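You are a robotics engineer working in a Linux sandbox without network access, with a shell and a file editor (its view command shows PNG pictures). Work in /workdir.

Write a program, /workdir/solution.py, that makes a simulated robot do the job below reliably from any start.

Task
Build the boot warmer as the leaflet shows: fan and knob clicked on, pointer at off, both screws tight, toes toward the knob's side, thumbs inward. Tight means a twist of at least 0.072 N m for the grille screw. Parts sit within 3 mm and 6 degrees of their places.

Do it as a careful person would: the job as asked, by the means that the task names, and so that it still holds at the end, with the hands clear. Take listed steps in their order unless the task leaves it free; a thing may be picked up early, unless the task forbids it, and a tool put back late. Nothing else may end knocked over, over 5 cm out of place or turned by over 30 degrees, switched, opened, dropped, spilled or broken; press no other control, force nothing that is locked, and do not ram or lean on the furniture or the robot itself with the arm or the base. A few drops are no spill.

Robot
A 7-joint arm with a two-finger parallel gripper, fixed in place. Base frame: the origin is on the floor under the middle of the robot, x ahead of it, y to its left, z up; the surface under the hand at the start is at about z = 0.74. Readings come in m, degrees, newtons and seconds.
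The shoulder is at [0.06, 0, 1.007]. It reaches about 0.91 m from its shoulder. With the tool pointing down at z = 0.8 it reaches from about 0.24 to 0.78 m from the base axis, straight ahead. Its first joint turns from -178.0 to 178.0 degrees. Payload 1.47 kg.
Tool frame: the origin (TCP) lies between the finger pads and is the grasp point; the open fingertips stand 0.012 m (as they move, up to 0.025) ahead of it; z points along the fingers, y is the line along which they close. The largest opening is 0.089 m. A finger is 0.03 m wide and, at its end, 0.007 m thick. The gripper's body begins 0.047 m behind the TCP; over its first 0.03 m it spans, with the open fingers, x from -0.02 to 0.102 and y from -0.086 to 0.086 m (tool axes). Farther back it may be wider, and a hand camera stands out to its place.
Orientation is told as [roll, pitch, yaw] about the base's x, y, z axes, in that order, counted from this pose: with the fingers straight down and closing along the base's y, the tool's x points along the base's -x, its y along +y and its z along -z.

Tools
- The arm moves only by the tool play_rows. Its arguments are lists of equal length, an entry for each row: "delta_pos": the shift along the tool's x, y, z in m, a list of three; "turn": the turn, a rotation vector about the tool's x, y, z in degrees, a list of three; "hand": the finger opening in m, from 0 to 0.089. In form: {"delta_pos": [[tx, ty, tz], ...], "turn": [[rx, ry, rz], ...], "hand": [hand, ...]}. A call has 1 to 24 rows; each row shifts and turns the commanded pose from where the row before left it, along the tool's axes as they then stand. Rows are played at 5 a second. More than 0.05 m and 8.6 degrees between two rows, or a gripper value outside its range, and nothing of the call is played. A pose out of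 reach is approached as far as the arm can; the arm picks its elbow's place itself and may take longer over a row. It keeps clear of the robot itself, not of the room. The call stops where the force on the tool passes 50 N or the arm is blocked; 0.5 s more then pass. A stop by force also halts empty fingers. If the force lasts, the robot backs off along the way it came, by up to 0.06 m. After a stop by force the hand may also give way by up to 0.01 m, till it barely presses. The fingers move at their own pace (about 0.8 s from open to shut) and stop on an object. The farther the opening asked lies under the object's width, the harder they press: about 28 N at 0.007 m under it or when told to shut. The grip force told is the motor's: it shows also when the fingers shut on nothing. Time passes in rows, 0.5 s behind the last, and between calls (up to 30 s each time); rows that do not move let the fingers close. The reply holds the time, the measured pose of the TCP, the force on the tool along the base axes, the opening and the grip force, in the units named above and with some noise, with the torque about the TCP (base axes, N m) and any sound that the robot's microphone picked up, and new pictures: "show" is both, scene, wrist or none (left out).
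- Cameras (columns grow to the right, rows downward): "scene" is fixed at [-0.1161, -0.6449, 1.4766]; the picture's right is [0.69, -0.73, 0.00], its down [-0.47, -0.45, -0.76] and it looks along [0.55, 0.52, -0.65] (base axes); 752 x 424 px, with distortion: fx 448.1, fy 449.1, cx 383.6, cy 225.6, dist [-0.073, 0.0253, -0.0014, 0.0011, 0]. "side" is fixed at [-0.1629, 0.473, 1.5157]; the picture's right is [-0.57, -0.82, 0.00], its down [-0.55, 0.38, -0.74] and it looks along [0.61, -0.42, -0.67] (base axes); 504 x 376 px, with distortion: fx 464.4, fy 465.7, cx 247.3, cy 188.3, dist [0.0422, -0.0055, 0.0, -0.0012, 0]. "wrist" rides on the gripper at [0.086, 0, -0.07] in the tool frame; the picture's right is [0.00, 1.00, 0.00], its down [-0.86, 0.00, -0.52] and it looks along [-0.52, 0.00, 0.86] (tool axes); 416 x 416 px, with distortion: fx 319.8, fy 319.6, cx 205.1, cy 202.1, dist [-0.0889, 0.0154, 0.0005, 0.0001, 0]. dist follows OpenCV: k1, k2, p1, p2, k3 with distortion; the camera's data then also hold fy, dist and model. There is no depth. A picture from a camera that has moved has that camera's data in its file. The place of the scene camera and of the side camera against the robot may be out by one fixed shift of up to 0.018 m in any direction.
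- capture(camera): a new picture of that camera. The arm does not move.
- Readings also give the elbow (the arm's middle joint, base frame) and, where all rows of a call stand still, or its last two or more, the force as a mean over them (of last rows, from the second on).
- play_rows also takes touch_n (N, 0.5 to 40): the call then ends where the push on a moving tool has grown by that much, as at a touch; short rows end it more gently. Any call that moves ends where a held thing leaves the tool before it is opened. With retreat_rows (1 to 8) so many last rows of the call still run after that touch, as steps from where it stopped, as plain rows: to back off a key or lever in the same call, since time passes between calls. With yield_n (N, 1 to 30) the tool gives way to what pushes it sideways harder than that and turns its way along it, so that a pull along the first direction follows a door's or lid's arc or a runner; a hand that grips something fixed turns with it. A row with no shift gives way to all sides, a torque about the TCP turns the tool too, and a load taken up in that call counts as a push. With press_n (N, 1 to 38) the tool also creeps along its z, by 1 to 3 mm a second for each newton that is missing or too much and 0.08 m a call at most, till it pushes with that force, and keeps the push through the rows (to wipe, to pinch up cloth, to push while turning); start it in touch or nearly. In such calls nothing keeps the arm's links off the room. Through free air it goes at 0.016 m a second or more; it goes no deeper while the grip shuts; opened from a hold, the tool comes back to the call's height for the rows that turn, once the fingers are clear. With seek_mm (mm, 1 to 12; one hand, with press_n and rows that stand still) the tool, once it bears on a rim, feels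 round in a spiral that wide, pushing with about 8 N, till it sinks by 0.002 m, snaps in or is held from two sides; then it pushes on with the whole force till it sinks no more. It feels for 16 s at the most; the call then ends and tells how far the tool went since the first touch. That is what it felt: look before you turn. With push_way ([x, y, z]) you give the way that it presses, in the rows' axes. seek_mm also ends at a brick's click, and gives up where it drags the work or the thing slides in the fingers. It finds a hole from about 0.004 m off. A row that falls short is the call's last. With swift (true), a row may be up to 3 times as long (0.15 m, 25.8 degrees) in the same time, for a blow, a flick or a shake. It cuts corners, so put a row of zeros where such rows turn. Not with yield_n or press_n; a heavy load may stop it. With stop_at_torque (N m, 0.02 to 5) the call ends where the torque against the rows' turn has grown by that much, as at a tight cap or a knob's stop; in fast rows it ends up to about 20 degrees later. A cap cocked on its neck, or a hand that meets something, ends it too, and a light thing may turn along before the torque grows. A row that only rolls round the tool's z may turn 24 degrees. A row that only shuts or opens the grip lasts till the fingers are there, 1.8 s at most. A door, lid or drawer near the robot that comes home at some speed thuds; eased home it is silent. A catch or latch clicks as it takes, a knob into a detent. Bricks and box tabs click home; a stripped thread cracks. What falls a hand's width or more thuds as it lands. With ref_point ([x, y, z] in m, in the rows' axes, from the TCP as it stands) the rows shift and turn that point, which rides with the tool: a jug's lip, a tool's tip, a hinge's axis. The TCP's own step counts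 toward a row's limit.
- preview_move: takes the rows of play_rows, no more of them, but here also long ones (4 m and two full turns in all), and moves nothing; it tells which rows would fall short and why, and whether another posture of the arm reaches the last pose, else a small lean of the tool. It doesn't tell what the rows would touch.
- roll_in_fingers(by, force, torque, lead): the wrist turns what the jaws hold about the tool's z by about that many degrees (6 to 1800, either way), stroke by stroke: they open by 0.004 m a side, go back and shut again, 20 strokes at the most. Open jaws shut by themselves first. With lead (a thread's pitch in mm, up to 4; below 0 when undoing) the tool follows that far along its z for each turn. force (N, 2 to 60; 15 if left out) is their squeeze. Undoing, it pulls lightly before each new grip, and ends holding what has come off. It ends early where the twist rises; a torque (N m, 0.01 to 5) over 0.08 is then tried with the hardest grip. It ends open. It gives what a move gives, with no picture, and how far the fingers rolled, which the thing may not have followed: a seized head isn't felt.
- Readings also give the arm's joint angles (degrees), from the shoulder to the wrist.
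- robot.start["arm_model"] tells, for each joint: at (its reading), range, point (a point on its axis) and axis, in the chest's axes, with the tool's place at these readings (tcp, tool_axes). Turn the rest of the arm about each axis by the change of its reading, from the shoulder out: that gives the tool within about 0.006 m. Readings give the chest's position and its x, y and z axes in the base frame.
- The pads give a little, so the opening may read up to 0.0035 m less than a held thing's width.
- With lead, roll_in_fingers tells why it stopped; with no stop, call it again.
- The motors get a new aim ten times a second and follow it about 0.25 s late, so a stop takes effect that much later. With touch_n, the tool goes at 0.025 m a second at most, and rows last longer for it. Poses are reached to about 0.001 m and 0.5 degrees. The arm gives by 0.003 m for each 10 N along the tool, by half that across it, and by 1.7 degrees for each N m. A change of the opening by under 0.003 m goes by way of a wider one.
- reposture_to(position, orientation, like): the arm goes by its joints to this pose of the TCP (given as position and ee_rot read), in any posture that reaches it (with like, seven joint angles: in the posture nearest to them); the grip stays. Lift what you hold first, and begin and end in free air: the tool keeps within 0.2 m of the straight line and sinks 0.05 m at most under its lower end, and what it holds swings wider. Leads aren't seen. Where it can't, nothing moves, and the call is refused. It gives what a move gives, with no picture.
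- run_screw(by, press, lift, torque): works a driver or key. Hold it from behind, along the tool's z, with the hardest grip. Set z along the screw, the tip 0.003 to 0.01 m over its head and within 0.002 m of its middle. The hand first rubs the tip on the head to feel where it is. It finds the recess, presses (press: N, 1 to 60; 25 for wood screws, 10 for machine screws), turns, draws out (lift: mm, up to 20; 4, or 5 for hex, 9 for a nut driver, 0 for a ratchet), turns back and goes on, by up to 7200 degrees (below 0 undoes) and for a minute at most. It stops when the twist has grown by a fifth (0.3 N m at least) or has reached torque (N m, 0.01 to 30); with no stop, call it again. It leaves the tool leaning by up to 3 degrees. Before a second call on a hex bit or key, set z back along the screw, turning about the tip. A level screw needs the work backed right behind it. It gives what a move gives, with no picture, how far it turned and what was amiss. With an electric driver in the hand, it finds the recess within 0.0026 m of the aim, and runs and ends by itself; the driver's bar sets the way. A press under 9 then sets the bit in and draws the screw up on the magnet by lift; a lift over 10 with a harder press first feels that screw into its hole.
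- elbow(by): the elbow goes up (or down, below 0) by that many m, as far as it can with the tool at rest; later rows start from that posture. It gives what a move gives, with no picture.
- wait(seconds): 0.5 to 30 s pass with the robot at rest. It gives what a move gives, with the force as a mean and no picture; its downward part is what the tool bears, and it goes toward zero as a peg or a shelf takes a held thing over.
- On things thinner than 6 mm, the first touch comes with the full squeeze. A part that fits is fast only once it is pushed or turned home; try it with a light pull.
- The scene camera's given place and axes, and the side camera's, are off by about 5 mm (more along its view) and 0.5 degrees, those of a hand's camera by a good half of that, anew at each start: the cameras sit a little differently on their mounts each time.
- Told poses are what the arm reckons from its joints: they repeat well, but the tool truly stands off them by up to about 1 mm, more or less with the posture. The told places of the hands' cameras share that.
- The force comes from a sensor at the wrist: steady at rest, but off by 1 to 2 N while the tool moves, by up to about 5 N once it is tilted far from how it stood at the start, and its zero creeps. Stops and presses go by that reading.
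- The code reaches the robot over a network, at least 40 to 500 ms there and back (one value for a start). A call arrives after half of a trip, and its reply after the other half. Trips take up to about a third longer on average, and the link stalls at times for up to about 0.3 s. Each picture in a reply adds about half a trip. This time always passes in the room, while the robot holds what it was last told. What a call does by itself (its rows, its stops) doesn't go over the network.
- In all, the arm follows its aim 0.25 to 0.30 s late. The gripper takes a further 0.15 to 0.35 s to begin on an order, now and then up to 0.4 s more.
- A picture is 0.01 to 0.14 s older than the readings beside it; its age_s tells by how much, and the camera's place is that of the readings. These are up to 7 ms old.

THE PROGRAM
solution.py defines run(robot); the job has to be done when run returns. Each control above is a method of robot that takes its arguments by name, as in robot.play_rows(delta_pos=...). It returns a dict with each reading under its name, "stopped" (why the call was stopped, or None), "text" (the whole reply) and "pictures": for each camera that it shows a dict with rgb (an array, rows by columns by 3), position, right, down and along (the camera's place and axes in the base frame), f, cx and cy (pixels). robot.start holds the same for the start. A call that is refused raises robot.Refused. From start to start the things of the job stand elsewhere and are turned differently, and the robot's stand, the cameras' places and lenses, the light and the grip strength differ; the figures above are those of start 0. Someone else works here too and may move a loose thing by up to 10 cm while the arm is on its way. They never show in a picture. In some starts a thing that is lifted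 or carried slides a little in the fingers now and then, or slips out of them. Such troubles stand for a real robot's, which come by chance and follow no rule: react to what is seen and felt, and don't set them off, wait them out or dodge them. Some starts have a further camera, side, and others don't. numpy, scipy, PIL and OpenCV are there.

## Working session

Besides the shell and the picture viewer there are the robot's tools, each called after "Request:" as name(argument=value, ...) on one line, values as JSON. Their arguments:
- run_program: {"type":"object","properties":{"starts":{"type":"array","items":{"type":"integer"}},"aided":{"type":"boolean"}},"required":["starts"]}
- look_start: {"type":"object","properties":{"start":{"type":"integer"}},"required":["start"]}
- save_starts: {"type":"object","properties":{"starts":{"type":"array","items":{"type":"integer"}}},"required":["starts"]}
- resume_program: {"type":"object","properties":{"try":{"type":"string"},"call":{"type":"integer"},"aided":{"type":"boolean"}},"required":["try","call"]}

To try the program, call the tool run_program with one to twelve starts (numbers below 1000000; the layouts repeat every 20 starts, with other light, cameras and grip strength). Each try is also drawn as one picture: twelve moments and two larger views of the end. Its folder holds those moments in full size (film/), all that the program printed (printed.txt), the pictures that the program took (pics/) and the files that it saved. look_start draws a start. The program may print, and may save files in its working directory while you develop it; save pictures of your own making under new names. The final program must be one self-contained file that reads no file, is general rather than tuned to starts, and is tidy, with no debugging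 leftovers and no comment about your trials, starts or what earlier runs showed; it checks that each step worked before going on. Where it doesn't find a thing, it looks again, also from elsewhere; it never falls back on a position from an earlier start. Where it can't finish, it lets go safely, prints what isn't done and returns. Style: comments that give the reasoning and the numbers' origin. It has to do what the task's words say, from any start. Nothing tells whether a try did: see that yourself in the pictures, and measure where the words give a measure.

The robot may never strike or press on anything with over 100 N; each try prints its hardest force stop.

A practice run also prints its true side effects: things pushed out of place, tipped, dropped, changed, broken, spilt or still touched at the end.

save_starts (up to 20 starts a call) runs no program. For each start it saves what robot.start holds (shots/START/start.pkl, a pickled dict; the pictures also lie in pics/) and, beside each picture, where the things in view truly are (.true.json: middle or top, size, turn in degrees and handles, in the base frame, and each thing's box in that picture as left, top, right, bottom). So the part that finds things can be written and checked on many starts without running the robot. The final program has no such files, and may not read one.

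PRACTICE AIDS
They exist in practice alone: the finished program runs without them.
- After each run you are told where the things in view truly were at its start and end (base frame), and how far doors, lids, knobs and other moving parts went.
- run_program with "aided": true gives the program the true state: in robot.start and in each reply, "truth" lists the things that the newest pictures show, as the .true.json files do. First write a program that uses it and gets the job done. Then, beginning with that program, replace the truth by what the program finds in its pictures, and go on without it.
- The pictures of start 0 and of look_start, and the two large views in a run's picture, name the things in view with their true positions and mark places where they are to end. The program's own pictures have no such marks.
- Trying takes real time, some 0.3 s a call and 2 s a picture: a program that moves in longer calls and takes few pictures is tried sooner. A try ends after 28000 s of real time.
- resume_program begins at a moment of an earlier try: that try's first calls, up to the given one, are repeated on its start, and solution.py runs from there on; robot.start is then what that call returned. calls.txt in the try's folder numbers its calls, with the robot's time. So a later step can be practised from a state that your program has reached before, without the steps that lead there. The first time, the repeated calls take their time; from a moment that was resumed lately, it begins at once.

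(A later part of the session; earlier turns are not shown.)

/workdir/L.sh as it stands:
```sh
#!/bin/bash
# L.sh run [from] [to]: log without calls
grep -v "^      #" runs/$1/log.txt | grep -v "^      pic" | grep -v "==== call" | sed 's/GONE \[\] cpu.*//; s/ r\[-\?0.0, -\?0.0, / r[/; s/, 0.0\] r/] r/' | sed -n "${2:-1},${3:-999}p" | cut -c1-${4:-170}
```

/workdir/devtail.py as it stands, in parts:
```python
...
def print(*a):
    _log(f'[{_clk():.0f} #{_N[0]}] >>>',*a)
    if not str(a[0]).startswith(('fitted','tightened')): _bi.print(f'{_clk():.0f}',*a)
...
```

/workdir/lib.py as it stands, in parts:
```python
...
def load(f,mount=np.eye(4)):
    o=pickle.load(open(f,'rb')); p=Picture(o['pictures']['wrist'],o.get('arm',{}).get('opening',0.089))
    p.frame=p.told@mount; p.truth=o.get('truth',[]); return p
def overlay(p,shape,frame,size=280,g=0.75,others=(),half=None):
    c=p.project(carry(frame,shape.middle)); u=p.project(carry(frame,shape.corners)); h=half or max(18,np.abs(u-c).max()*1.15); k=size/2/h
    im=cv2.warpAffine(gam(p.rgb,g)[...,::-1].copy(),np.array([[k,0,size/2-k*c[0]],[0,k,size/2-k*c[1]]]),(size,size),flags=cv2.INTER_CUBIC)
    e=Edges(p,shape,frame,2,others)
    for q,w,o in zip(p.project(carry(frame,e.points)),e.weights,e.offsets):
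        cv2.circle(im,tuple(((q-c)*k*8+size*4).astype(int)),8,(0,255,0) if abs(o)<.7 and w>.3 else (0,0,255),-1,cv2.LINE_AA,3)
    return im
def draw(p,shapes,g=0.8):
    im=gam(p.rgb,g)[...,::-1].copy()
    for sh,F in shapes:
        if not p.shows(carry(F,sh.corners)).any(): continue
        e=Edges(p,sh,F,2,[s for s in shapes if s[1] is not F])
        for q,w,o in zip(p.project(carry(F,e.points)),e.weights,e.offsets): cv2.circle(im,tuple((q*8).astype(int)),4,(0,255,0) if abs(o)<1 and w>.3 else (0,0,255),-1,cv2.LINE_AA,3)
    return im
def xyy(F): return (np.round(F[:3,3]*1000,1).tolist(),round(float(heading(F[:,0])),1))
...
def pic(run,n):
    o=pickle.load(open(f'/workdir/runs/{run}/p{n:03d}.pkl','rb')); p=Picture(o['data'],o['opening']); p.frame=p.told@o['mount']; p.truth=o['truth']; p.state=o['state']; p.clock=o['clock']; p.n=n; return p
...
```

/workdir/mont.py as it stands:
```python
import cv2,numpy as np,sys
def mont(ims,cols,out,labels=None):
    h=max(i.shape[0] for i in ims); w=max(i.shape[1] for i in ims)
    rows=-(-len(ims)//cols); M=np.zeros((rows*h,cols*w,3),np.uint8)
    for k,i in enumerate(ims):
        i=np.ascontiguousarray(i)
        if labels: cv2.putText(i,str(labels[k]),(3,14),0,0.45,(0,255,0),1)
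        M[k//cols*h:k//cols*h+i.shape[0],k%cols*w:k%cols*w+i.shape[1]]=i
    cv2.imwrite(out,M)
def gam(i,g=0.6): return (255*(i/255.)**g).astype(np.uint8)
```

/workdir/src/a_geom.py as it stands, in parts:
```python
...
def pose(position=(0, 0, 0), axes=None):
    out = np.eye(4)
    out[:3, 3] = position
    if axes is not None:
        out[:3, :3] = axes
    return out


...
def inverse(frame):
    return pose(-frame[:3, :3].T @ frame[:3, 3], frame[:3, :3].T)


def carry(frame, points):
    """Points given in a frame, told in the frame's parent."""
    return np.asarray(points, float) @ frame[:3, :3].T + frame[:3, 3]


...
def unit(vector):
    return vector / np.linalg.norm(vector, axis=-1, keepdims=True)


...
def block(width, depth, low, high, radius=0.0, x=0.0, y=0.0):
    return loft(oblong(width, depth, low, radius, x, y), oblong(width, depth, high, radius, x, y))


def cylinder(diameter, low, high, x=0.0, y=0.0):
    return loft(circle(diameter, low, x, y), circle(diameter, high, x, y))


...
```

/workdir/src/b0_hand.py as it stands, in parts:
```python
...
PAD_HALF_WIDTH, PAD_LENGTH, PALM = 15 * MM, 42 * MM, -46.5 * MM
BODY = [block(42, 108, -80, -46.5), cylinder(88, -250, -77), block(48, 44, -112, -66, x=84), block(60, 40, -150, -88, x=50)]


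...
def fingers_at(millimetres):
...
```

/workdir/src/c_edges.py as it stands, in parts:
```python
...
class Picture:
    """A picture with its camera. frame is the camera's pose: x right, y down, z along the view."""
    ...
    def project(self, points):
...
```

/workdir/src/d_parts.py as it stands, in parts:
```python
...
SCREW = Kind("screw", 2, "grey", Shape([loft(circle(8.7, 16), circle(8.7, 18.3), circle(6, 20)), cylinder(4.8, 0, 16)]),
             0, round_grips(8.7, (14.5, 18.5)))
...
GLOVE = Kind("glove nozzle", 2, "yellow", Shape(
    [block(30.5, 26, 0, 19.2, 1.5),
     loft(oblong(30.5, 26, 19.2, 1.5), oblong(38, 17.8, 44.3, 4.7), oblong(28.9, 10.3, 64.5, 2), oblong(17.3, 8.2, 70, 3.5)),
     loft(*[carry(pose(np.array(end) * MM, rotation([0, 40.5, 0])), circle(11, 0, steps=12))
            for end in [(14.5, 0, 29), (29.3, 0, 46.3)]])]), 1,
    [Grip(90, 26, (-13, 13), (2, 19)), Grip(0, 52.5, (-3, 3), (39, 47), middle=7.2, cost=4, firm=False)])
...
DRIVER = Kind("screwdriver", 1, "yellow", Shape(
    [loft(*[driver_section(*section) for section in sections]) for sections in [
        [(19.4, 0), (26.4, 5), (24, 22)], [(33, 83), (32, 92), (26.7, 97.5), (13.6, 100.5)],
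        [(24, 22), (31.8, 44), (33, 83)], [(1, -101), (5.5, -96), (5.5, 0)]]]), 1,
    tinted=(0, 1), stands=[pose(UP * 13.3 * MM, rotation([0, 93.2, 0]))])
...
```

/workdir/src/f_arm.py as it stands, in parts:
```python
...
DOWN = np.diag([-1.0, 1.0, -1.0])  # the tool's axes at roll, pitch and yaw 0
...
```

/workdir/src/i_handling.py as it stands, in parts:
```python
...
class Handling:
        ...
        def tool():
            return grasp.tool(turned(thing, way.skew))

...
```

```bash
cd /workdir; awk '/take screwdriver/{f=1} f' runs/031_start0/log.txt | grep -v "^      pic" | sed 's/^ *//; s/stopped in row [0-9]*: //; s/the commanded pose.*//' | awk '{ if ($2=="play1" && prev=="play1") {n++; if (n%5) next} else n=0; prev=$2; print }' | cut -c1-330 | sed -n 22,75p
```

```text
#260 play2  t319 p[0.5651, -0.0048, 0.9269] [-0.3, -33.2, -90.0] F[-0.4, -1.3, 0.0] Tz0.05 op32.0/26.4 q7 -60 
#261 play2  t320 p[0.5651, 0.0046, 0.9315] [0.1, -28.2, -90.3] F[-0.3, -1.1, -1.2] Tz0.04 op31.5/26.2 q7 -63 
#262 play2  t321 p[0.566, 0.013, 0.9363] [0.0, -23.3, -90.3] F[-0.7, -1.3, -0.2] Tz0.05 op31.5/26.6 q7 -66 
#263 play2  t322 p[0.565, 0.0218, 0.9393] [0.0, -18.9, -90.3] F[-0.8, -0.3, -1.0] Tz0.04 op31.5/26.5 q7 -69 
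#264 play2  t323 p[0.5652, 0.0312, 0.9433] [-0.1, -14.0, -90.3] F[-0.1, -0.5, -1.0] Tz0.02 op31.5/26.4 q7 -73 
#265 play2  t324 p[0.5659, 0.0403, 0.9446] [-0.1, -9.3, -90.3] F[-0.3, -0.6, -0.9] Tz0.02 op31.5/26.4 q7 -76 
#266 play2  t325 p[0.5654, 0.0502, 0.9461] [0.1, -4.7, -90.3] F[-0.2, -1.2, -0.7] Tz0.01 op31.5/26.3 q7 -79 
#267 play2  t326 p[0.5657, 0.0585, 0.947] [0.1, -0.1, -90.3] F[-0.4, -1.2, -0.8] Tz0.01 op31.5/26.2 q7 -82 
#268 play2  t327 p[0.5658, 0.0467, 0.9466] [-0.1, 0.1, -90.3] F[-0.1, -0.1, -0.6] Tz0.01 op31.5/25.9 q7 -84 
#269 play3  t328 p[0.5656, 0.0472, 0.9962] [-0.2, 0.0, -90.3] F[-0.4, 0.1, -0.6] Tz0.01 op31.5/26.2 q7 -84 
driver tip [  1.3  -0.  172.3] G [ 0.5  0.  21.3]
#271 play2  t330 p[0.5651, 0.0469, 1.042] [-0.2, 0.0, -90.3] F[-0.4, -0.1, -1.1] Tz0.01 op31.5/25.6 q7 -84 
#272 repo  t332 p[0.4829, -0.0499, 1.0421] [0.1, 0.0, 173.5] F[-0.3, 0.6, -0.8] Tz0.02 op31.5/25.3 q7 -0 
#273 play2  t333 p[0.4827, -0.0497, 1.0067] [0.1, 0.0, 173.5] F[-0.3, 0.2, -0.2] Tz0.01 op31.5/25.7 q7 -0 
driver tip [  2.    0.  172.1] G [ 0.1  0.  21.1]
base 0.99 d[1.0, 0.5, 0.0] r[0.0, 0.0, 0.0] (513.9,-51.2,795.0;-90.2)
#275 play2  t335 p[0.483, -0.0507, 0.9869] [-0.2, -0.2, 172.8] F[-0.4, 0.1, -0.7] Tz0.02 op31.5/25.2 q7 0 
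#276 run_  t394 p[0.4871, -0.0516, 0.9859] [1.0, 2.1, 30.0] F[-0.6, 0.0, -0.6] Tz0.01 op31.5/26.0 q7 143 ['turned: 462.0']
#277 run_  t440 p[0.4835, -0.0517, 0.9834] [0.4, 1.7, 46.0] F[-0.5, 0.5, -0.7] Tz0.02 op31.5/26.3 q7 128 ['turned: 730.0']
#278 run_  t496 p[0.4833, -0.0508, 0.9814] [0.4, 2.7, 65.5] F[0.1, 0.2, -0.9] Tz0.02 op31.5/25.6 q7 110 ['turned: 913.0']
#279 run_  t506 p[0.4835, -0.0508, 0.9764] [0.0, 3.0, 104.9] F[-0.3, -0.1, 0.4] Tz0.01 op31.5/26.1 q7 71 ['turned: 144.0', 'stopped: the twist has grown']
#280 play2  t507 p[0.4834, -0.0507, 0.9914] [0.0, 2.9, 104.8] F[-0.4, 0.0, -0.9] Tz0.02 op31.5/25.8 q7 71 
#281 play10  t510 p[0.4825, -0.0506, 0.9927] [0.1, 0.2, 172.8] F[-0.6, 0.0, -0.6] Tz0.02 op31.5/25.6 q7 1 
driver tip [-10.4   0.  170.3] G [ 0.3  0.  19.6]
#283 play2  t511 p[0.4957, -0.0524, 0.9773] [0.0, -0.2, 173.3] F[-0.6, -1.2, 0.2] Tz0.03 op31.5/25.9 q7 0 
#284 play5 T4 t512 p[0.4957, -0.0527, 0.9769] [-0.1, -0.2, 173.3] F[-0.6, -0.6, 0.4] Tz0.02 op31.5/26.1 q7 0 ["the force on the tool changed by as much as was asked; 
#285 play2  t513 p[0.4956, -0.0524, 0.9768] [0.1, -0.2, 173.3] F[-1.3, -1.1, 5.5] Tz0.03 op31.5/25.8 q7 0 
#286 play1  t514 p[0.4958, -0.0519, 0.9769] [0.4, -0.1, 170.5] F[-0.8, -0.7, 5.3] Tz0.02 op31.5/25.8 q7 3 
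#291 play1  t518 p[0.4959, -0.0551, 0.9769] [0.3, -0.2, 155.2] F[-1.0, -0.9, 5.0] Tz0.03 op31.5/25.9 q7 18 
#296 play1  t523 p[0.4945, -0.0575, 0.9769] [0.4, -0.2, 140.4] F[-0.4, -0.9, 5.6] Tz0.03 op31.5/25.3 q7 33 
#301 play1  t527 p[0.4914, -0.0592, 0.977] [0.2, 0.1, 125.4] F[-1.2, -1.3, 5.0] Tz0.03 op31.5/26.0 q7 47 
#306 play1  t531 p[0.4898, -0.0602, 0.9769] [0.5, 0.1, 110.3] F[-1.8, -0.7, 5.0] Tz0.03 op31.5/25.8 q7 62 
#311 play1  t536 p[0.4872, -0.0609, 0.976] [0.5, 0.1, 95.3] F[-1.9, -0.5, 4.5] Tz0.08 op31.5/25.3 q7 77 
#313 play6  t538 p[0.4871, -0.0611, 0.9941] [0.1, -0.2, 92.4] F[0.1, 0.3, -0.9] Tz0.01 op31.5/26.1 q7 79 
[538 #313] >>> tightened: screw
#314 play2  t540 p[0.486, -0.061, 1.0401] [0.1, -0.3, 92.4] F[-0.5, 0.3, -0.9] Tz0.02 op31.5/25.7 q7 80 
#315 repo  t542 p[0.5838, -0.0523, 1.0402] [0.1, 0.2, 174.1] F[-0.4, -0.2, -1.0] Tz0.02 op31.5/25.6 q7 0 
#316 play2  t543 p[0.5829, -0.0517, 1.0051] [0.1, 0.1, 174.0] F[-0.3, 0.3, -0.5] Tz0.01 op31.5/25.4 q7 0 
driver tip [ -6.4  -0.  171.5] G [-0.8 -0.  20.6]
base 0.76 d[-0.2, -0.6, 0.0] r[0.0, 0.0, -0.2] (513.3,-51.0,795.0;-90.3)
#318 play2  t544 p[0.5794, -0.0528, 0.986] [-0.2, -0.2, 174.5] F[-0.6, 0.3, -0.6] Tz0.01 op31.5/25.8 q7 -0 
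#319 run_  t609 p[0.5709, -0.0509, 0.9831] [0.5, 3.8, 42.0] F[-0.2, 0.1, -0.2] Tz0.02 op31.5/25.4 q7 133 ['turned: 949.0']
#320 run_  t656 p[0.5716, -0.0509, 0.9812] [0.7, 4.2, 57.9] F[-0.4, 0.3, -0.5] Tz0.02 op31.5/25.6 q7 118 ['turned: 910.0']
#321 run_  t687 p[0.5731, -0.0513, 0.9756] [0.3, 4.5, 167.7] F[-0.1, 0.4, 1.0] Tz0.02 op31.5/25.5 q7 7 ['turned: 440.0', 'stopped: the twist has grown']
#322 play2  t688 p[0.5731, -0.0512, 0.9911] [0.3, 4.5, 167.7] F[-0.5, 0.6, -0.6] Tz0.01 op31.5/25.8 q7 7 
#323 play2  t689 p[0.5785, -0.0523, 0.9917] [-0.1, 0.0, 174.2] F[-0.4, 0.4, -0.7] Tz0.02 op31.5/25.2 q7 -1 
driver tip [-11.   -0.  170.7] G [-2.2 -0.  19.9]
#325 play2  t690 p[0.5834, -0.0522, 0.9776] [0.0, -0.2, 174.1] F[-1.1, 0.0, 0.2] Tz0.02 op31.5/26.1 q7 -1 
#326 play5 T4 t691 p[0.5836, -0.0525, 0.9771] [-0.1, 0.0, 174.1] F[-0.3, 0.7, -0.5] Tz0.02 op31.5/25.6 q7 -1 ["the force on the tool changed by as much as was asked; 
#327 play2  t692 p[0.5838, -0.0528, 0.9749] [-0.1, 0.0, 174.1] F[-0.5, 0.6, 1.0] Tz0.01 op31.5/25.8 q7 -1 
#328 play1  t693 p[0.5837, -0.053, 0.9749] [0.0, 0.0, 171.4] F[0.1, 0.0, 0.6] Tz0.03 op31.5/25.0 q7 2 
#333 play1  t698 p[0.5823, -0.0557, 0.974] [0.2, -0.1, 156.1] F[-1.8, -1.0, 0.8] Tz0.04 op31.5/25.8 q7 17 
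#338 play1  t702 p[0.5808, -0.0581, 0.9741] [0.5, 0.0, 141.4] F[-2.1, -1.1, 0.8] Tz0.05 op31.5/25.7 q7 31 
#343 play1  t706 p[0.5786, -0.0595, 0.974] [0.9, 0.1, 126.5] F[-2.6, -1.3, 0.8] Tz0.06 op31.5/25.9 q7 46 
```

```bash
cd /workdir; ./L.sh 031_start11 1 200 | grep -v "base 0\.[5-9]" | sed -n '2,200p' | awk '/take grille/{f=1} f' | head -60; ./L.sh 031_start15 2 32
```

```text
[159] take grille (899.9,93.7,740.0;33.4) cost 12.5 w 36 gap 6.0 tilt 45 skew 0.0 tips [11.7, 0.0, 23.8] short 0
   review ['glove nozzle 0.72 0.5mm 0d', 'glove nozzle 0.86 3.3mm 1d', 'grille 0.92 0.5mm 0d'] 
   review ['grille 0.89 0.2mm 0d'] 
[173 #121] >>> setback a move fell short (stopped in row 2: the force on the tool changed by as much as was asked; the commanded pose now lies on the row's line, as far a
[173] recover
[174] take grille (899.4,93.6,740.0;33.3) cost 12.4 w 36 gap 6.0 tilt 45 skew 0.0 tips [11.7, 0.0, 23.8] short 0
   review ['glove nozzle 0.71 0.1mm 0d', 'glove nozzle 0.86 2.9mm 2d', 'grille 0.92 0.3mm 0d'] 
   review ['grille 0.88 0.1mm 0d'] 
   p39 true-held [0.9, -0.2, 1.6] yaw -1 tilt 0 op 35.9
   p40 true-held [1.1, -0.5, 0.8] yaw -1 tilt 0 op 35.9
   p41 true-held [1.7, 0.2, 0.6] yaw 0 tilt 0 op 35.9
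   p42 true-held [1.4, -0.3, 0.6] yaw 0 tilt 0 op 35.9
   press True left -0.2 short 0
   p44 true-seat ([1.3, 0.7, -0.5], 0, 0)
[205 #148] >>> fitted: grille
[205] take screw (570.6,-8.3,740.0;-90.7) cost 1.1 w 9 gap 6.0 tilt 0 skew 0.0 tips [-0.0, -6.0, 13.5] short 0
   review ['screwdriver 0.58 1.4mm 0d', 'screw 0.68 3.2mm 28d'] 
[213 #152] >>> setback the screw needs another grasp
[213] recover
[213] take screw (570.6,-5.0,740.0;-118.3) cost 1.1 w 9 gap 6.0 tilt 0 skew 0.0 tips [0.0, -6.0, 13.5] short 0
   review ['screw 0.55 1.1mm 7d'] 
   review ['screw 0.69 0.1mm 20d'] 
   press True left -0.9 short 0
   p53 true-seat None
[242 #178] >>> fitted: screw
[242] take screw (748.7,110.3,740.0;-57.0) cost 1.8 w 9 gap 6.0 tilt 0 skew 0.0 tips [0.0, 7.5, 13.5] short 0
   review ['glove nozzle 0.84 1.1mm 1d', 'wooden block 0.63 0.4mm 0d', 'screw 0.62 2.9mm 9d'] 
   review ['glove nozzle 0.68 2.0mm 1d', 'glove nozzle 0.82 1.1mm 1d', 'screw 0.59 0.9mm 6d'] 
   p56 true-held [2.8, 0.4, -0.1] yaw 0 tilt 1 op 9.0
   p57 true-held [2.9, 0.5, 0.3] yaw 0 tilt 1 op 9.0
   p58 true-held [3.4, 0.6, 0.5] yaw 0 tilt 1 op 9.0
   p59 true-held [3.3, 0.4, -0.2] yaw 0 tilt 1 op 9.0
   base 0.46 d[0.2, 0.2] r[-0.0] (539.9,256.3,795.0;-44.9)
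   press False left 10.4 short 0
   p60 true-held [2.9, 0.2, -0.3] yaw 0 tilt 2 op 9.0
   base 0.41 d[-0.2, 0.1] r[0.1] (539.8,256.6,795.0;-44.9)
   press True left -1.2 short 0
   p62 true-seat ([0.5, 0.4, -0.3], 0, 0)
[276 #209] >>> fitted: screw
[276] take screwdriver (447.3,140.3,753.3;-58.2) cost 0.0 w 33 gap 6.0 tilt 0 skew 0.0 tips [10.1, 0.0, -49.4] short 0
   review ['screwdriver 0.69 2.1mm 1d'] 
   review ['screwdriver 0.65 0.1mm 0d'] 
   driver tip [150.1   0.   33.8] G [ 0.2  0.  15.6]
   base 1.00 d[-1.4, -0.3] r[0.1] (538.7,257.7,795.0;-44.8)
   driver tip [  3.6  -0.  170.4] G [ 1.5 -0.  19.4]
   driver tip [  7.  -0. 169.] G [ 0.9 -0.  18.2]
   driver tip [  4.5  -0.  165.4] G [ 1.9 -0.  14.5]
[430 #298] >>> setback a screw did not come tight
[430] recover
[431] set_down
[439] look_around
   review [] 
   review [] 
   search ['screwdriver'] (False,) ['screwdriver 0.61 (684.2,302.6,753.3;110.8)'] cpu 0.5
   search [] (True,) [] cpu 0.0
[450] take screwdriver (684.2,302.6,753.3;110.8) cost 0.0 w 33 gap 6.0 tilt 0 skew 0.0 tips [10.1, -0.0, -49.4] short 0
   review ['screwdriver 0.68 3.2mm 2d'] 
   review ['screwdriver 0.62 0.5mm 0d'] 
   REFUSED reposture_to it found no way there; nothing moved
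   REFUSED reposture_to it found no way there; nothing moved
   mount [-1.44  1.22 -1.36] [ 0.01 -0.08 -0.01] missing []
[68] take fan wheel (684.4,-283.2,740.0;33.3) cost 1.1 w 16 gap 6.0 tilt 0 skew 0.0 tips [0.0, 0.0, 13.0] short 0
   review ['grille 0.74 0.6mm 0d', 'fan wheel 0.75 0.7mm 0d'] 
   review ['grille 0.68 0.9mm 0d', 'fan wheel 0.72 0.5mm 0d'] 
[107 #64] >>> setback the fingers did not close on the fan wheel as they should
[107] recover
[108] take fan wheel (684.4,-283.4,740.0;33.9) cost 1.1 w 16 gap 6.0 tilt 0 skew 0.0 tips [0.0, 0.0, 13.0] short 0
   review ['grille 0.74 0.5mm 0d'] GONE ['fan wheel'] cpu 0.1
[112] look_around
   review [] 
   review [] 
   search ['fan wheel'] (False,) ['fan wheel 0.75 (611.2,-350.0,740.0;54.3)'] cpu 0.3
   search [] (True,) [] cpu 0.0
[121 #76] >>> setback the fan wheel was not where it had been
[121] recover
[121] take fan wheel (611.2,-350.0,740.0;54.3) cost 1.0 w 16 gap 6.0 tilt 0 skew 0.0 tips [0.0, 0.0, 13.0] short 0
   review ['grille 0.75 0.6mm 0d', 'screw 0.57 2.3mm 28d', 'screw 0.55 1.1mm 46d', 'fan wheel 0.73 0.4mm 0d'] 
   review ['grille 0.73 0.3mm 0d', 'screw 0.61 3.2mm 36d', 'screw 0.53 0.5mm 22d', 'fan wheel 0.71 0.2mm 0d'] 
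   p25 true-held [-0.5, -0.4, -0.2] yaw -1 tilt 0 op 16.0
   p26 true-held [-0.4, -0.2, 0.2] yaw 0 tilt 0 op 16.0
   p27 true-held [-0.5, -0.2, -0.1] yaw 0 tilt 0 op 16.0
   base 0.91 d[-0.0, -0.2] r[-0.1] (564.3,-50.2,795.0;-90.0)
   p28 true-held [-0.4, -0.3, -0.0] yaw 0 tilt 0 op 16.0
   base 0.64 d[0.1, 0.0] r[-0.1] (564.3,-50.4,795.0;-90.1)
   press True left 0.3 short 0
   base 0.91 d[-0.1, -0.2] r[0.1] (564.0,-50.2,795.0;-90.0)
   p30 true-seat ([-0.0, 0.2, 0.0], -1, 0)
[154 #102] >>> fitted: fan wheel
[154] take filter pad (390.7,-362.9,740.0;78.8) cost 2.7 w 58 gap 6.0 tilt 0 skew 0.0 tips [0.0, -0.0, 9.5] short 0
   review ['filter pad 0.93 1.0mm 0d', 'grille 0.82 0.8mm 0d'] 
   review ['filter pad 0.89 0.2mm 0d'] 
```

```bash
cd /workdir; cat > C.sh <<'E'
#!/bin/bash
# C.sh run from to : calls
awk -v a=$2 -v b=$3 '{ if (match($0,/^      #[0-9]+/)) n=substr($1,2)+0; if (n>=a && n<=b) print }' runs/$1/log.txt | grep -v "^      pic" | sed 's/^ *//; s/stopped in row [0-9]*: //; s/; the commanded pose.*//; s/the force on the tool changed by as much as was asked/TOUCH/; s/, /,/g' | cut -c1-${4:-260}
E
chmod +x C.sh; ./C.sh 031_start11 117 122; ./C.sh 031_start11 240 256 ; python3 - <<'E'
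from lib import *
ims=[]
for run,n in [('031_start11',54),('031_start11',55),('031_start11',56),('031_start11',59),('031_start0',57),('031_start0',58),('031_start0',61),('031_start0',69)]:
    p=pic(run,n); s=p.state
    if s['held']: F=p.tool@s['hold']
    else:
        F=min([F for k,F,f in s['things'] if k=='screw' and not f],key=lambda F:np.linalg.norm(F[:3,3]-p.tool[:3,3]))
        if n in(55,57): q=pic(run,n+1); F=q.tool@q.state['hold']
    ims.append(overlay(p,SCREW.shape,F,size=300,half=50))
mont(ims,4,'v/a.png',list(range(8)))
E
```

```text
#118 play3  t169 p[0.8456,0.0586,0.8408] [0.0,45.3,-146.5] F[0.3,-1.4,0.5] Tz0.17 op48.0/0.0 q7 -79 
review ['grille 0.89 0.2mm 0d'] GONE [] cpu 0.3
#120 play3  t171 p[0.8721,0.0762,0.8102] [-0.3,45.1,-147.1] F[0.2,-1.6,0.4] Tz0.17 op48.0/0.2 q7 -74 
#121 play3 T4 t173 p[0.8879,0.0867,0.791] [-0.2,45.0,-147.1] F[0.3,-1.4,0.3] Tz0.15 op48.0/0.0 q7 -69 ["TOUCH
[173 #121] >>> setback a move fell short (TOUCH
[173] recover
#122 play4  t174 p[0.798,0.0273,0.8978] [-0.2,45.1,-147.1] F[0.3,-1.5,0.3] Tz0.17 op48.0/0.1 q7 -82 
[174] take grille (899.4,93.6,740.0;33.3) cost 12.4 w 36 gap 6.0 tilt 45 skew 0.0 tips [11.7,0.0,23.8] short 0
#240 play3  t315 p[0.506,0.3632,0.9963] [0.2,-0.3,-45.0] F[-0.5,0.0,-1.0] Tz0.0 op31.6/22.7 q7 -92 
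driver tip [  3.6  -0.  170.4] G [ 1.5 -0.  19.4]
#242 play2  t317 p[0.5061,0.363,1.0398] [0.1,-0.3,-45.0] F[-0.1,0.2,-0.9] Tz0.0 op31.6/22.8 q7 -92 
#243 repo  t319 p[0.515,0.2351,1.0409] [0.0,0.0,-152.4] F[0.0,0.2,-0.9] Tz0.01 op31.6/23.0 q7 -0 
#244 play2  t320 p[0.515,0.2351,1.005] [0.0,-0.1,-152.4] F[-0.1,0.1,-0.7] Tz0.0 op31.6/23.3 q7 -0 
driver tip [  7.  -0. 169.] G [ 0.9 -0.  18.2]
base 0.97 d[1.1,0.5,0.0] r[0.0,0.0,-0.1] (539.8,257.2,795.0;-44.9)
#246 play2  t322 p[0.5133,0.2341,0.9841] [0.0,0.0,-152.9] F[-0.1,-0.1,-0.8] Tz0.0 op31.6/23.3 q7 0 
#247 run_  t385 p[0.5133,0.2354,0.9772] [-0.1,0.6,-153.5] F[-0.2,-0.1,0.5] Tz0.01 op31.6/22.5 q7 1 ['turned: 0.0','stopped: the bit has found no recess']
#248 play2  t386 p[0.5132,0.2353,0.9928] [-0.1,0.6,-153.8] F[-0.1,0.0,-1.0] Tz0.0 op31.6/22.9 q7 2 
#249 play2  t387 p[0.5136,0.232,0.9887] [-0.2,0.1,-153.3] F[-0.2,0.0,-0.9] Tz0.0 op31.6/23.0 q7 1 
driver tip [  4.5  -0.  165.4] G [ 1.9 -0.  14.5]
#251 play2  t388 p[0.5151,0.2357,0.9731] [0.2,-0.4,-152.8] F[-1.5,-1.1,0.7] Tz0.01 op31.6/22.8 q7 1 
#252 play5 T4 t389 p[0.5152,0.236,0.973] [0.1,0.1,-152.8] F[-0.3,-0.4,-0.2] Tz0.01 op31.6/23.0 q7 1 ["TOUCH
#253 play2  t390 p[0.5156,0.2362,0.973] [0.1,0.0,-152.8] F[-0.9,-0.7,4.4] Tz0.01 op31.6/22.4 q7 1 
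#254 play1  t391 p[0.5156,0.2371,0.9731] [0.3,-0.1,-155.5] F[-0.5,-1.0,4.5] Tz0.02 op31.6/22.7 q7 4 
#255 play1  t392 p[0.5154,0.2361,0.973] [0.2,0.1,-158.3] F[-0.1,-1.2,4.3] Tz0.01 op31.6/22.6 q7 6 
#256 play1  t393 p[0.5149,0.236,0.973] [0.3,0.2,-161.7] F[0.0,-1.3,3.7] Tz0.02 op31.6/22.8 q7 10 
```

View /workdir/v/a.png

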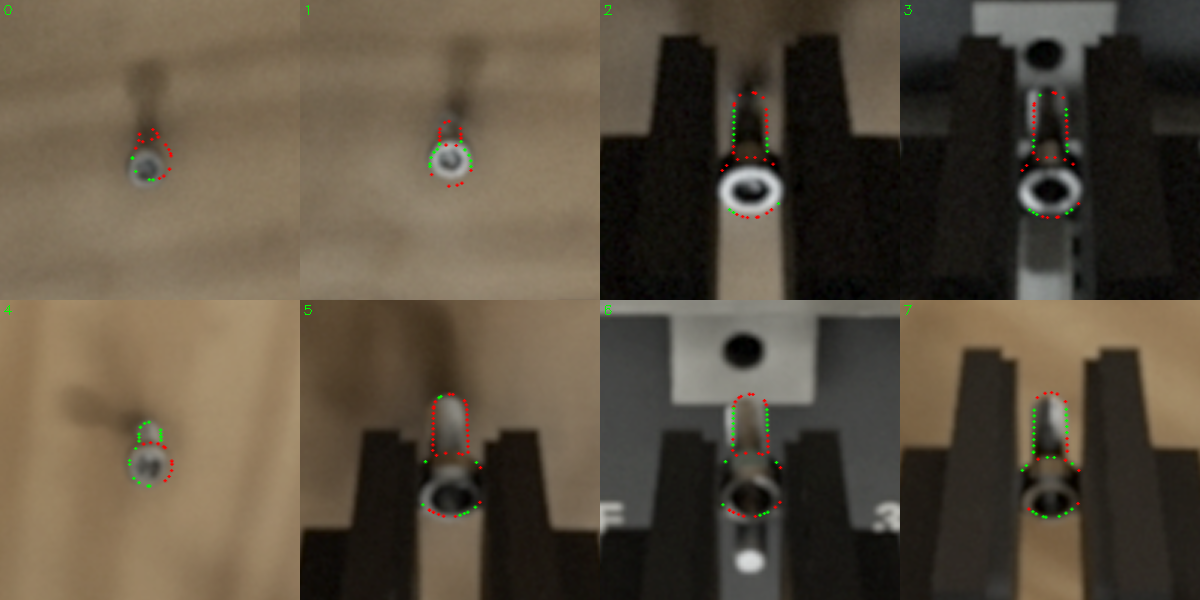

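```bash
cd /workdir; grep -n "picture\|driver tip" runs/031_start11/log.txt | grep -B1 "driver tip" | head -12 | tr '\n' ' '; python3 - <<'E'
from lib import *
ims=[]
for run,n in [('031_start11',68),('031_start11',69),('031_start11',70),('031_start0',79),('031_start0',80),('031_start0',81)]:
    p=pic(run,n); q=pic(run,n+1); F=p.tool@q.state['hold'] if q.state['held'] else p.tool@p.state['hold']
    im=draw(p,[(DRIVER.shape,F)],0.7); ims.append(cv2.resize(im[0:300,105:305],None,fx=2,fy=2,interpolation=cv2.INTER_CUBIC))
mont(ims,3,'v/a.png',list(range(8)))
E
```

```text
313:      picture 67 314:   driver tip [150.1   0.   33.8] G [ 0.2  0.  15.6] 330:      picture 68 331:   driver tip [  3.6  -0.  170.4] G [ 1.5 -0.  19.4] 335:      picture 69 336:   driver tip [  7.  -0. 169.] G [ 0.9 -0.  18.2] 342:      picture 70 343:   driver tip [  4.5  -0.  165.4] G [ 1.9 -0.  14.5] 
```

View /workdir/v/a.png

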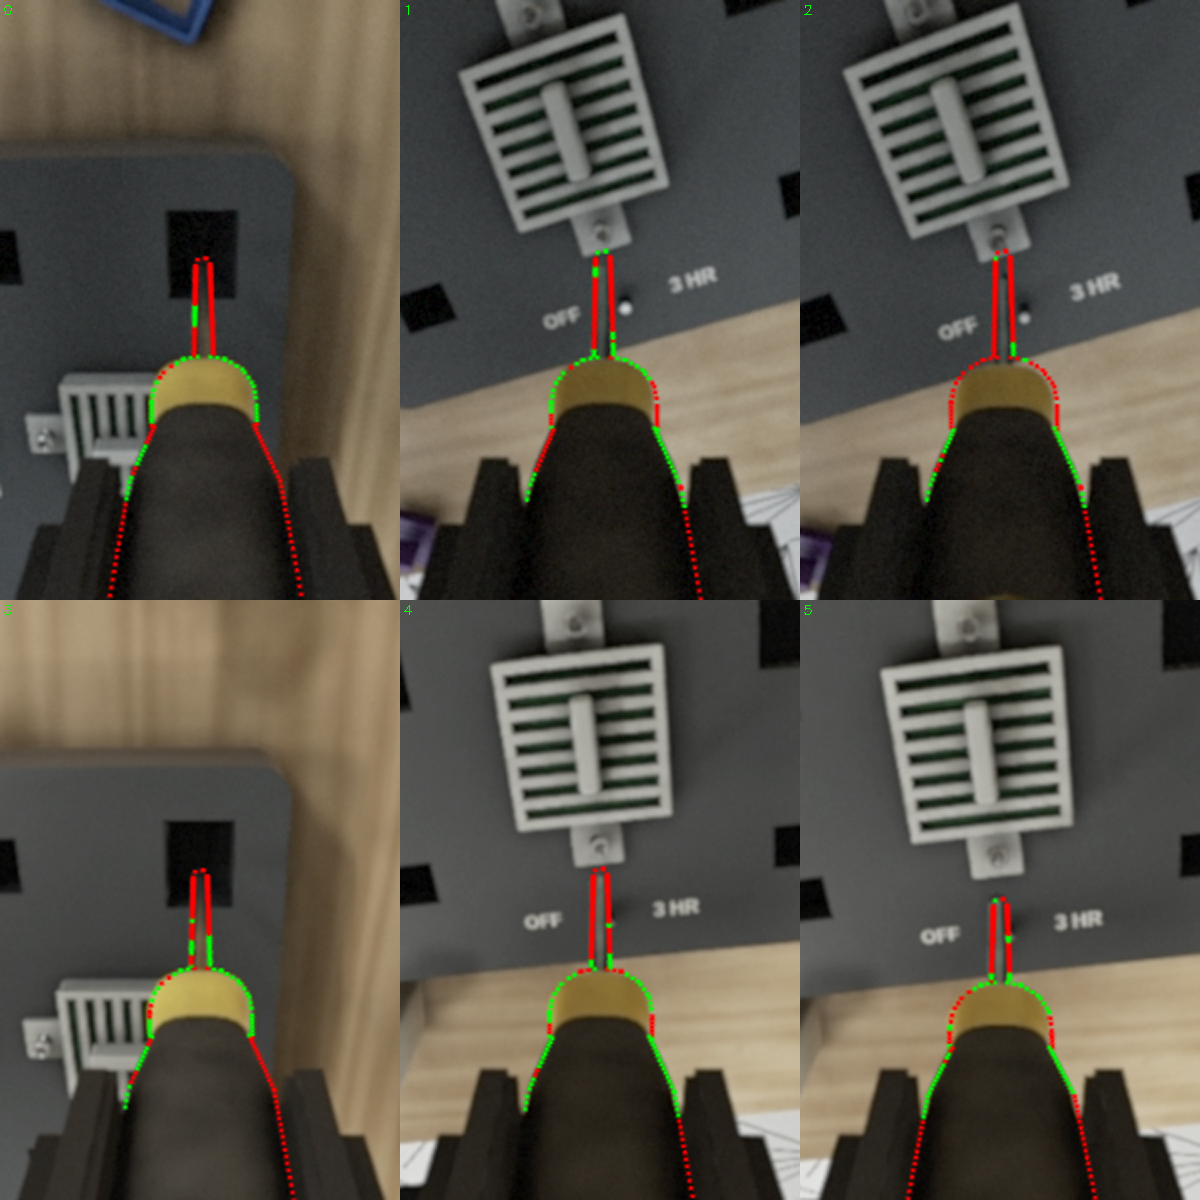

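```bash
cd /workdir; python3 - <<'E'
from lib import *
import os
ims=[]
for s in range(20):
    st=pickle.load(open(f'shots/{s}/start.pkl','rb'))
    T=Picture(st['pictures']['wrist'],0.089).tool
    for cam in ('scene','side'):
        if cam not in st['pictures']: continue
        p=Picture(st['pictures'][cam]); c=p.project(carry(T,[0,0,-0.09])); d=unit(carry(inverse(T),p.eye))
        if abs(d[1])<0.55 or not (60<c[0]<p.size[0]-60 and 40<c[1]<p.size[1]-60): continue
        k=300/(0.3*p.focal[0]/np.linalg.norm(p.eye-T[:3,3]))
        im=cv2.warpAffine(gam(p.rgb,0.7)[...,::-1].copy(),np.array([[k,0,150-k*c[0]],[0,k,150-k*c[1]]]),(300,300),flags=cv2.INTER_CUBIC)
        for so in BODY:
            h=cv2.convexHull(((p.project(carry(T,so.corners))-c)*k+150).astype(np.int32)); cv2.polylines(im,[h],True,(0,255,0),1)
        ims.append((abs(d[1]),im,f'{s}{cam}'))
ims.sort(key=lambda x:-x[0]); print(len(ims)); ims=ims[:8]
mont([i[1] for i in ims],4,'v/a.png',[i[2] for i in ims])
p=pic('031_start11',36); print(p.state['held'],[ (k,xyy(F)) for k,F,_ in p.state['things'] if k=='glove nozzle'])
T=pose([0.8879,0.0867,0.791],Rotation.from_euler('xyz',[-0.2,45.0,-147.1],degrees=True).as_matrix()@DOWN)
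for k,F,_ in p.state['things']:
    if k=='glove nozzle':
        q=carry(inverse(T)@F,GLOVE.shape.skin); r=np.hypot(q[:,0],q[:,1]); i=np.argsort(r)[:3]; print((q[i]*1e3).round(1),r[i].round(4))
E
```

```text
20
None [('glove nozzle', ([780.3, 197.2, 740.0], -130.2)), ('glove nozzle', ([799.9, 27.2, 740.0], -104.7))]
[[ -34.  -138.6  -24.1]
 [ -34.  -138.6  -24.1]
 [ -30.4 -139.7  -27.5]] [0.1427 0.1427 0.1429]
[[-56.3  -1.9 -83.1]
 [-56.2  -3.2 -79.2]
 [-56.2  -3.5 -75.3]] [0.0563 0.0563 0.0563]
```

View /workdir/v/a.png

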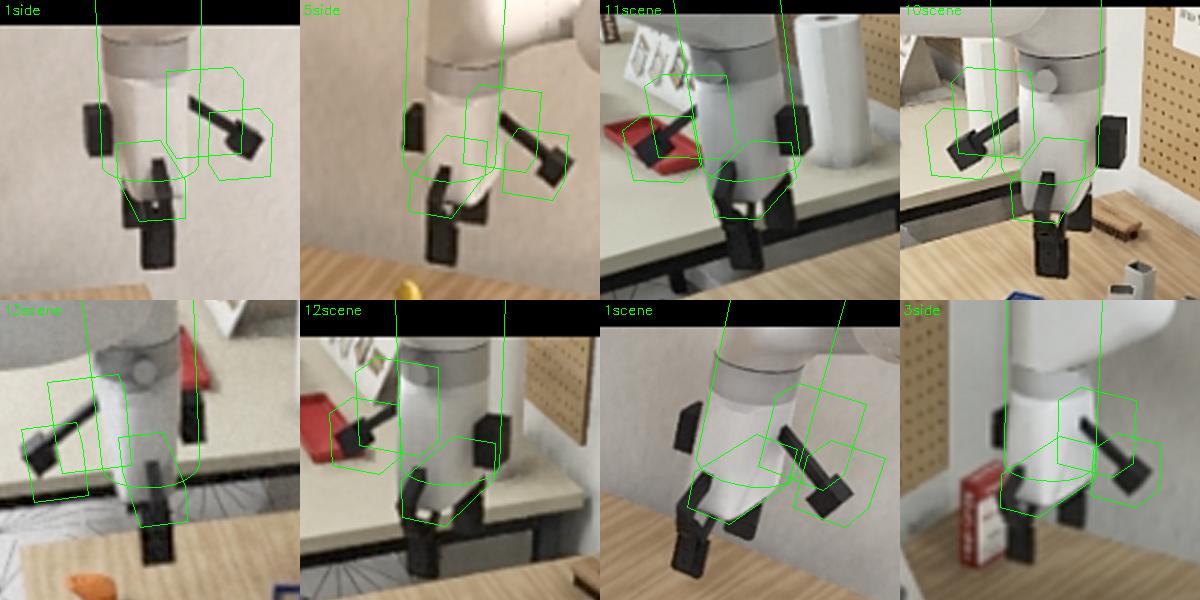

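```bash
cd /workdir; python3 - <<'E'
def sub(f,a,b,n=1):
    s=open(f).read(); assert s.count(a)>=1,(f,a); open(f,'w').write(s.replace(a,b) if n==0 else s.replace(a,b,n))
sub('src/b0_hand.py','''BODY = [block(42, 108, -80, -46.5), cylinder(88, -250, -77), block(48, 44, -112, -66, x=84), block(60, 40, -150, -88, x=50)]
''','''# The palm, the housing, the camera, its bracket, and a box opposite the camera.
BODY = [block(42, 108, -80, -46.5), cylinder(84, -250, -77), block(40, 36, -102, -64, x=90), block(50, 20, -140, -85, x=58),
        block(24, 40, -140, -86, x=-48)]
''')
E
python3 - <<'E'
from lib import *
ims=[]
for s,cam in [(1,'side'),(5,'side'),(11,'scene'),(10,'scene'),(13,'scene'),(12,'scene'),(1,'scene'),(3,'side')]:
        st=pickle.load(open(f'shots/{s}/start.pkl','rb')); T=Picture(st['pictures']['wrist'],0.089).tool
        p=Picture(st['pictures'][cam]); c=p.project(carry(T,[0,0,-0.09]))
        k=300/(0.26*p.focal[0]/np.linalg.norm(p.eye-T[:3,3]))
        im=cv2.warpAffine(gam(p.rgb,0.7)[...,::-1].copy(),np.array([[k,0,150-k*c[0]],[0,k,150-k*c[1]]]),(300,300),flags=cv2.INTER_CUBIC)
        for so in BODY[2:]+fingers_at(89)[0][::2]:
            h=cv2.convexHull(((p.project(carry(T,so.corners))-c)*k+150).astype(np.int32)); cv2.polylines(im,[h],True,(0,255,0),1)
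        ims.append(im)
mont(ims,4,'v/a.png',list(range(8)))
E
```

```text
(no output)
```

View /workdir/v/a.png

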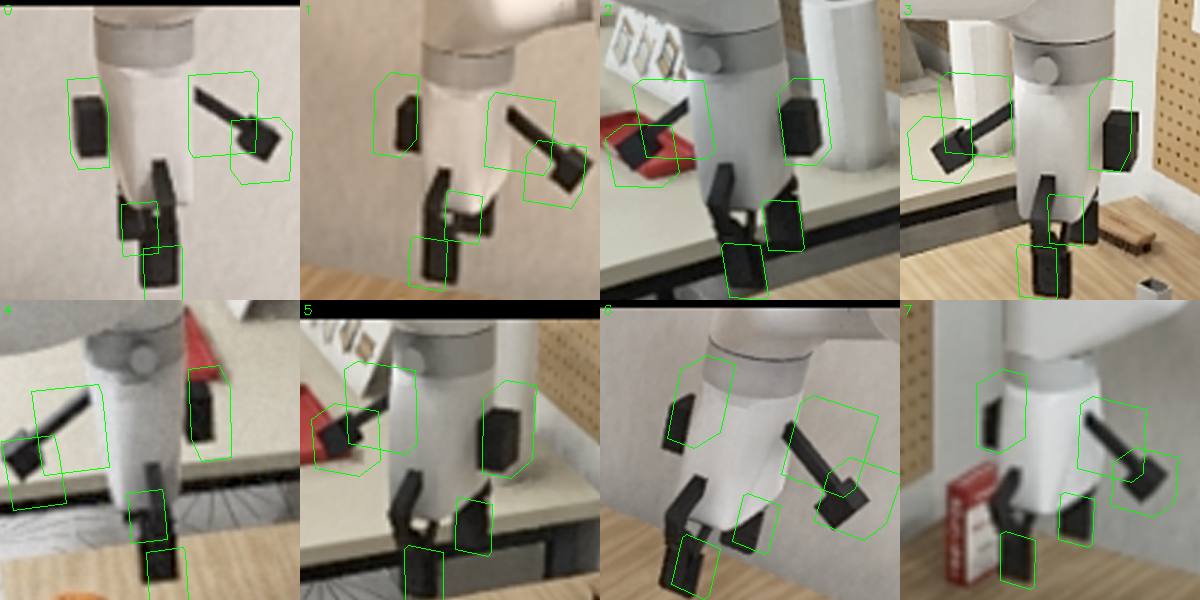

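```bash
cd /workdir; ./C.sh 031_start11 312 345 200 | cut -c1-200 | head -50
```

```text
#312 play3  t453 p[0.5001,0.2621,0.9773] [0.1,15.0,-52.5] F[0.6,0.4,-0.5] Tz0.04 op44.9/0.0 q7 -108 
#313 repo  t458 p[0.6666,0.3492,0.8934] [0.1,-0.2,110.9] F[0.0,0.0,-0.3] Tz0.0 op44.9/0.1 q7 99 
#314 play1  t459 p[0.6664,0.3491,0.893] [0.2,-0.1,110.9] F[0.1,0.1,-0.2] Tz0.01 op44.9/0.0 q7 99 
review ['screwdriver 0.68 3.2mm 2d'] GONE [] cpu 0.0
#316 play2  t460 p[0.6683,0.3505,0.8562] [-0.1,-0.2,112.1] F[0.0,0.0,0.1] Tz0.0 op44.9/0.0 q7 98 
review ['screwdriver 0.62 0.5mm 0d'] GONE [] cpu 0.2
#318 play3  t462 p[0.6681,0.3495,0.8112] [-0.1,-0.2,112.6] F[0.0,-0.2,-0.2] Tz0.0 op44.9/0.1 q7 97 
#319 play3 T4 t464 p[0.6688,0.35,0.7711] [-0.1,-0.2,112.6] F[-0.1,0.0,0.1] Tz0.0 op44.9/0.0 q7 97 
#320 play3  t466 p[0.6688,0.35,0.7711] [-0.1,-0.2,112.6] F[-0.1,0.2,0.0] Tz0.01 op33.1/20.5 q7 97 
#322 play4  t468 p[0.6675,0.3495,0.8007] [-0.1,-0.2,112.6] F[-0.1,0.0,-1.0] Tz0.0 op33.1/20.7 q7 97 
#324 play3  t469 p[0.6676,0.3496,0.8008] [-0.1,-0.2,112.6] F[-0.1,-0.2,-1.0] Tz0.01 op33.1/20.8 q7 97 
#325 play3  t470 p[0.6673,0.3495,0.9019] [-0.1,-0.2,112.6] F[-0.2,0.2,-0.5] Tz0.01 op33.1/20.2 q7 97 
REFUSED reposture_to it found no way there; nothing moved
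REFUSED reposture_to it found no way there; nothing moved
REFUSED reposture_to it found no way there; nothing moved
REFUSED reposture_to it found no way there; nothing moved
REFUSED reposture_to it found no way there; nothing moved
REFUSED reposture_to it found no way there; nothing moved
REFUSED reposture_to it found no way there; nothing moved
REFUSED reposture_to it found no way there; nothing moved
REFUSED reposture_to it found no way there; nothing moved
REFUSED reposture_to it found no way there; nothing moved
REFUSED reposture_to it found no way there; nothing moved
REFUSED reposture_to it found no way there; nothing moved
[470 #325] >>> setback no free way was found
[470] recover
#326 play2  t474 p[0.6674,0.3497,0.922] [-0.1,-0.2,112.6] F[0.0,-0.3,-0.9] Tz0.01 op33.1/19.9 q7 97 
[474] set_down
#327 play1  t475 p[0.6415,0.3351,0.9216] [-0.1,-0.2,112.6] F[0.1,-0.2,-0.8] Tz0.01 op33.1/20.4 q7 97 
#328 repo  t476 p[0.6679,0.3491,0.9016] [-0.1,-0.2,112.6] F[-0.3,0.1,-1.0] Tz0.0 op33.1/20.6 q7 97 
#329 play1  t477 p[0.6679,0.3492,0.9012] [-0.1,-0.2,112.6] F[-0.1,-0.3,-1.0] Tz0.01 op33.1/20.2 q7 97 
#331 play4  t478 p[0.6674,0.3506,0.7911] [0.1,0.2,112.1] F[0.3,0.1,-1.0] Tz0.01 op33.1/20.5 q7 97 
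#332 play9 T2 t481 p[0.6679,0.351,0.7707] [0.0,0.2,112.1] F[0.6,0.3,0.1] Tz0.0 op33.1/20.2 q7 97 ["TOUCH
#333 play1  t482 p[0.6677,0.3517,0.7707] [0.1,0.3,112.1] F[0.3,-0.3,-0.2] Tz0.01 op33.1/20.6 q7 98 
#334 play3  t484 p[0.6677,0.3518,0.7707] [0.1,0.2,112.1] F[0.0,0.0,-0.2] Tz0.01 op41.7/0.1 q7 98 
#336 play4  t485 p[0.6675,0.3527,0.8947] [0.0,0.2,112.1] F[-0.3,-0.1,0.2] Tz0.0 op41.7/0.0 q7 98 
[485] take screwdriver (686.9,303.0,753.3;112.3) cost 0.0 w 33 gap 6.0 tilt 0 skew 0.0 tips [10.1,0.0,-49.4] short 0
#337 play3  t487 p[0.6673,0.3527,0.8944] [0.1,0.2,112.1] F[0.0,-0.1,0.0] Tz0.01 op45.6/0.2 q7 98 
#338 repo  t488 p[0.6675,0.3495,0.8933] [0.1,0.2,112.1] F[-0.1,0.2,-0.5] Tz0.01 op45.6/0.0 q7 97 
#339 play1  t489 p[0.6675,0.3497,0.8933] [0.1,0.2,112.1] F[0.0,0.0,-0.3] Tz0.01 op45.6/0.0 q7 97 
review ['screwdriver 0.67 1.8mm 0d'] GONE [] cpu 0.1
#341 play2  t490 p[0.6682,0.3518,0.8564] [-0.1,-0.2,112.1] F[-0.1,0.0,0.1] Tz0.0 op45.6/0.0 q7 97 
review ['screwdriver 0.62 0.2mm 0d'] GONE [] cpu 0.2
#343 play3  t492 p[0.6676,0.3524,0.81] [-0.2,-0.3,111.6] F[0.1,0.0,-0.2] Tz0.0 op45.6/0.0 q7 98 
#344 play3 T4 t494 p[0.6675,0.352,0.7702] [-0.3,-0.3,111.6] F[-0.2,-0.2,-0.2] Tz0.01 op45.6/0.1 q7 98 
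#345 play3  t496 p[0.6675,0.352,0.7703] [-0.3,-0.3,111.6] F[-0.3,-0.2,0.2] Tz0.0 op33.5/19.0 q7 98 
```

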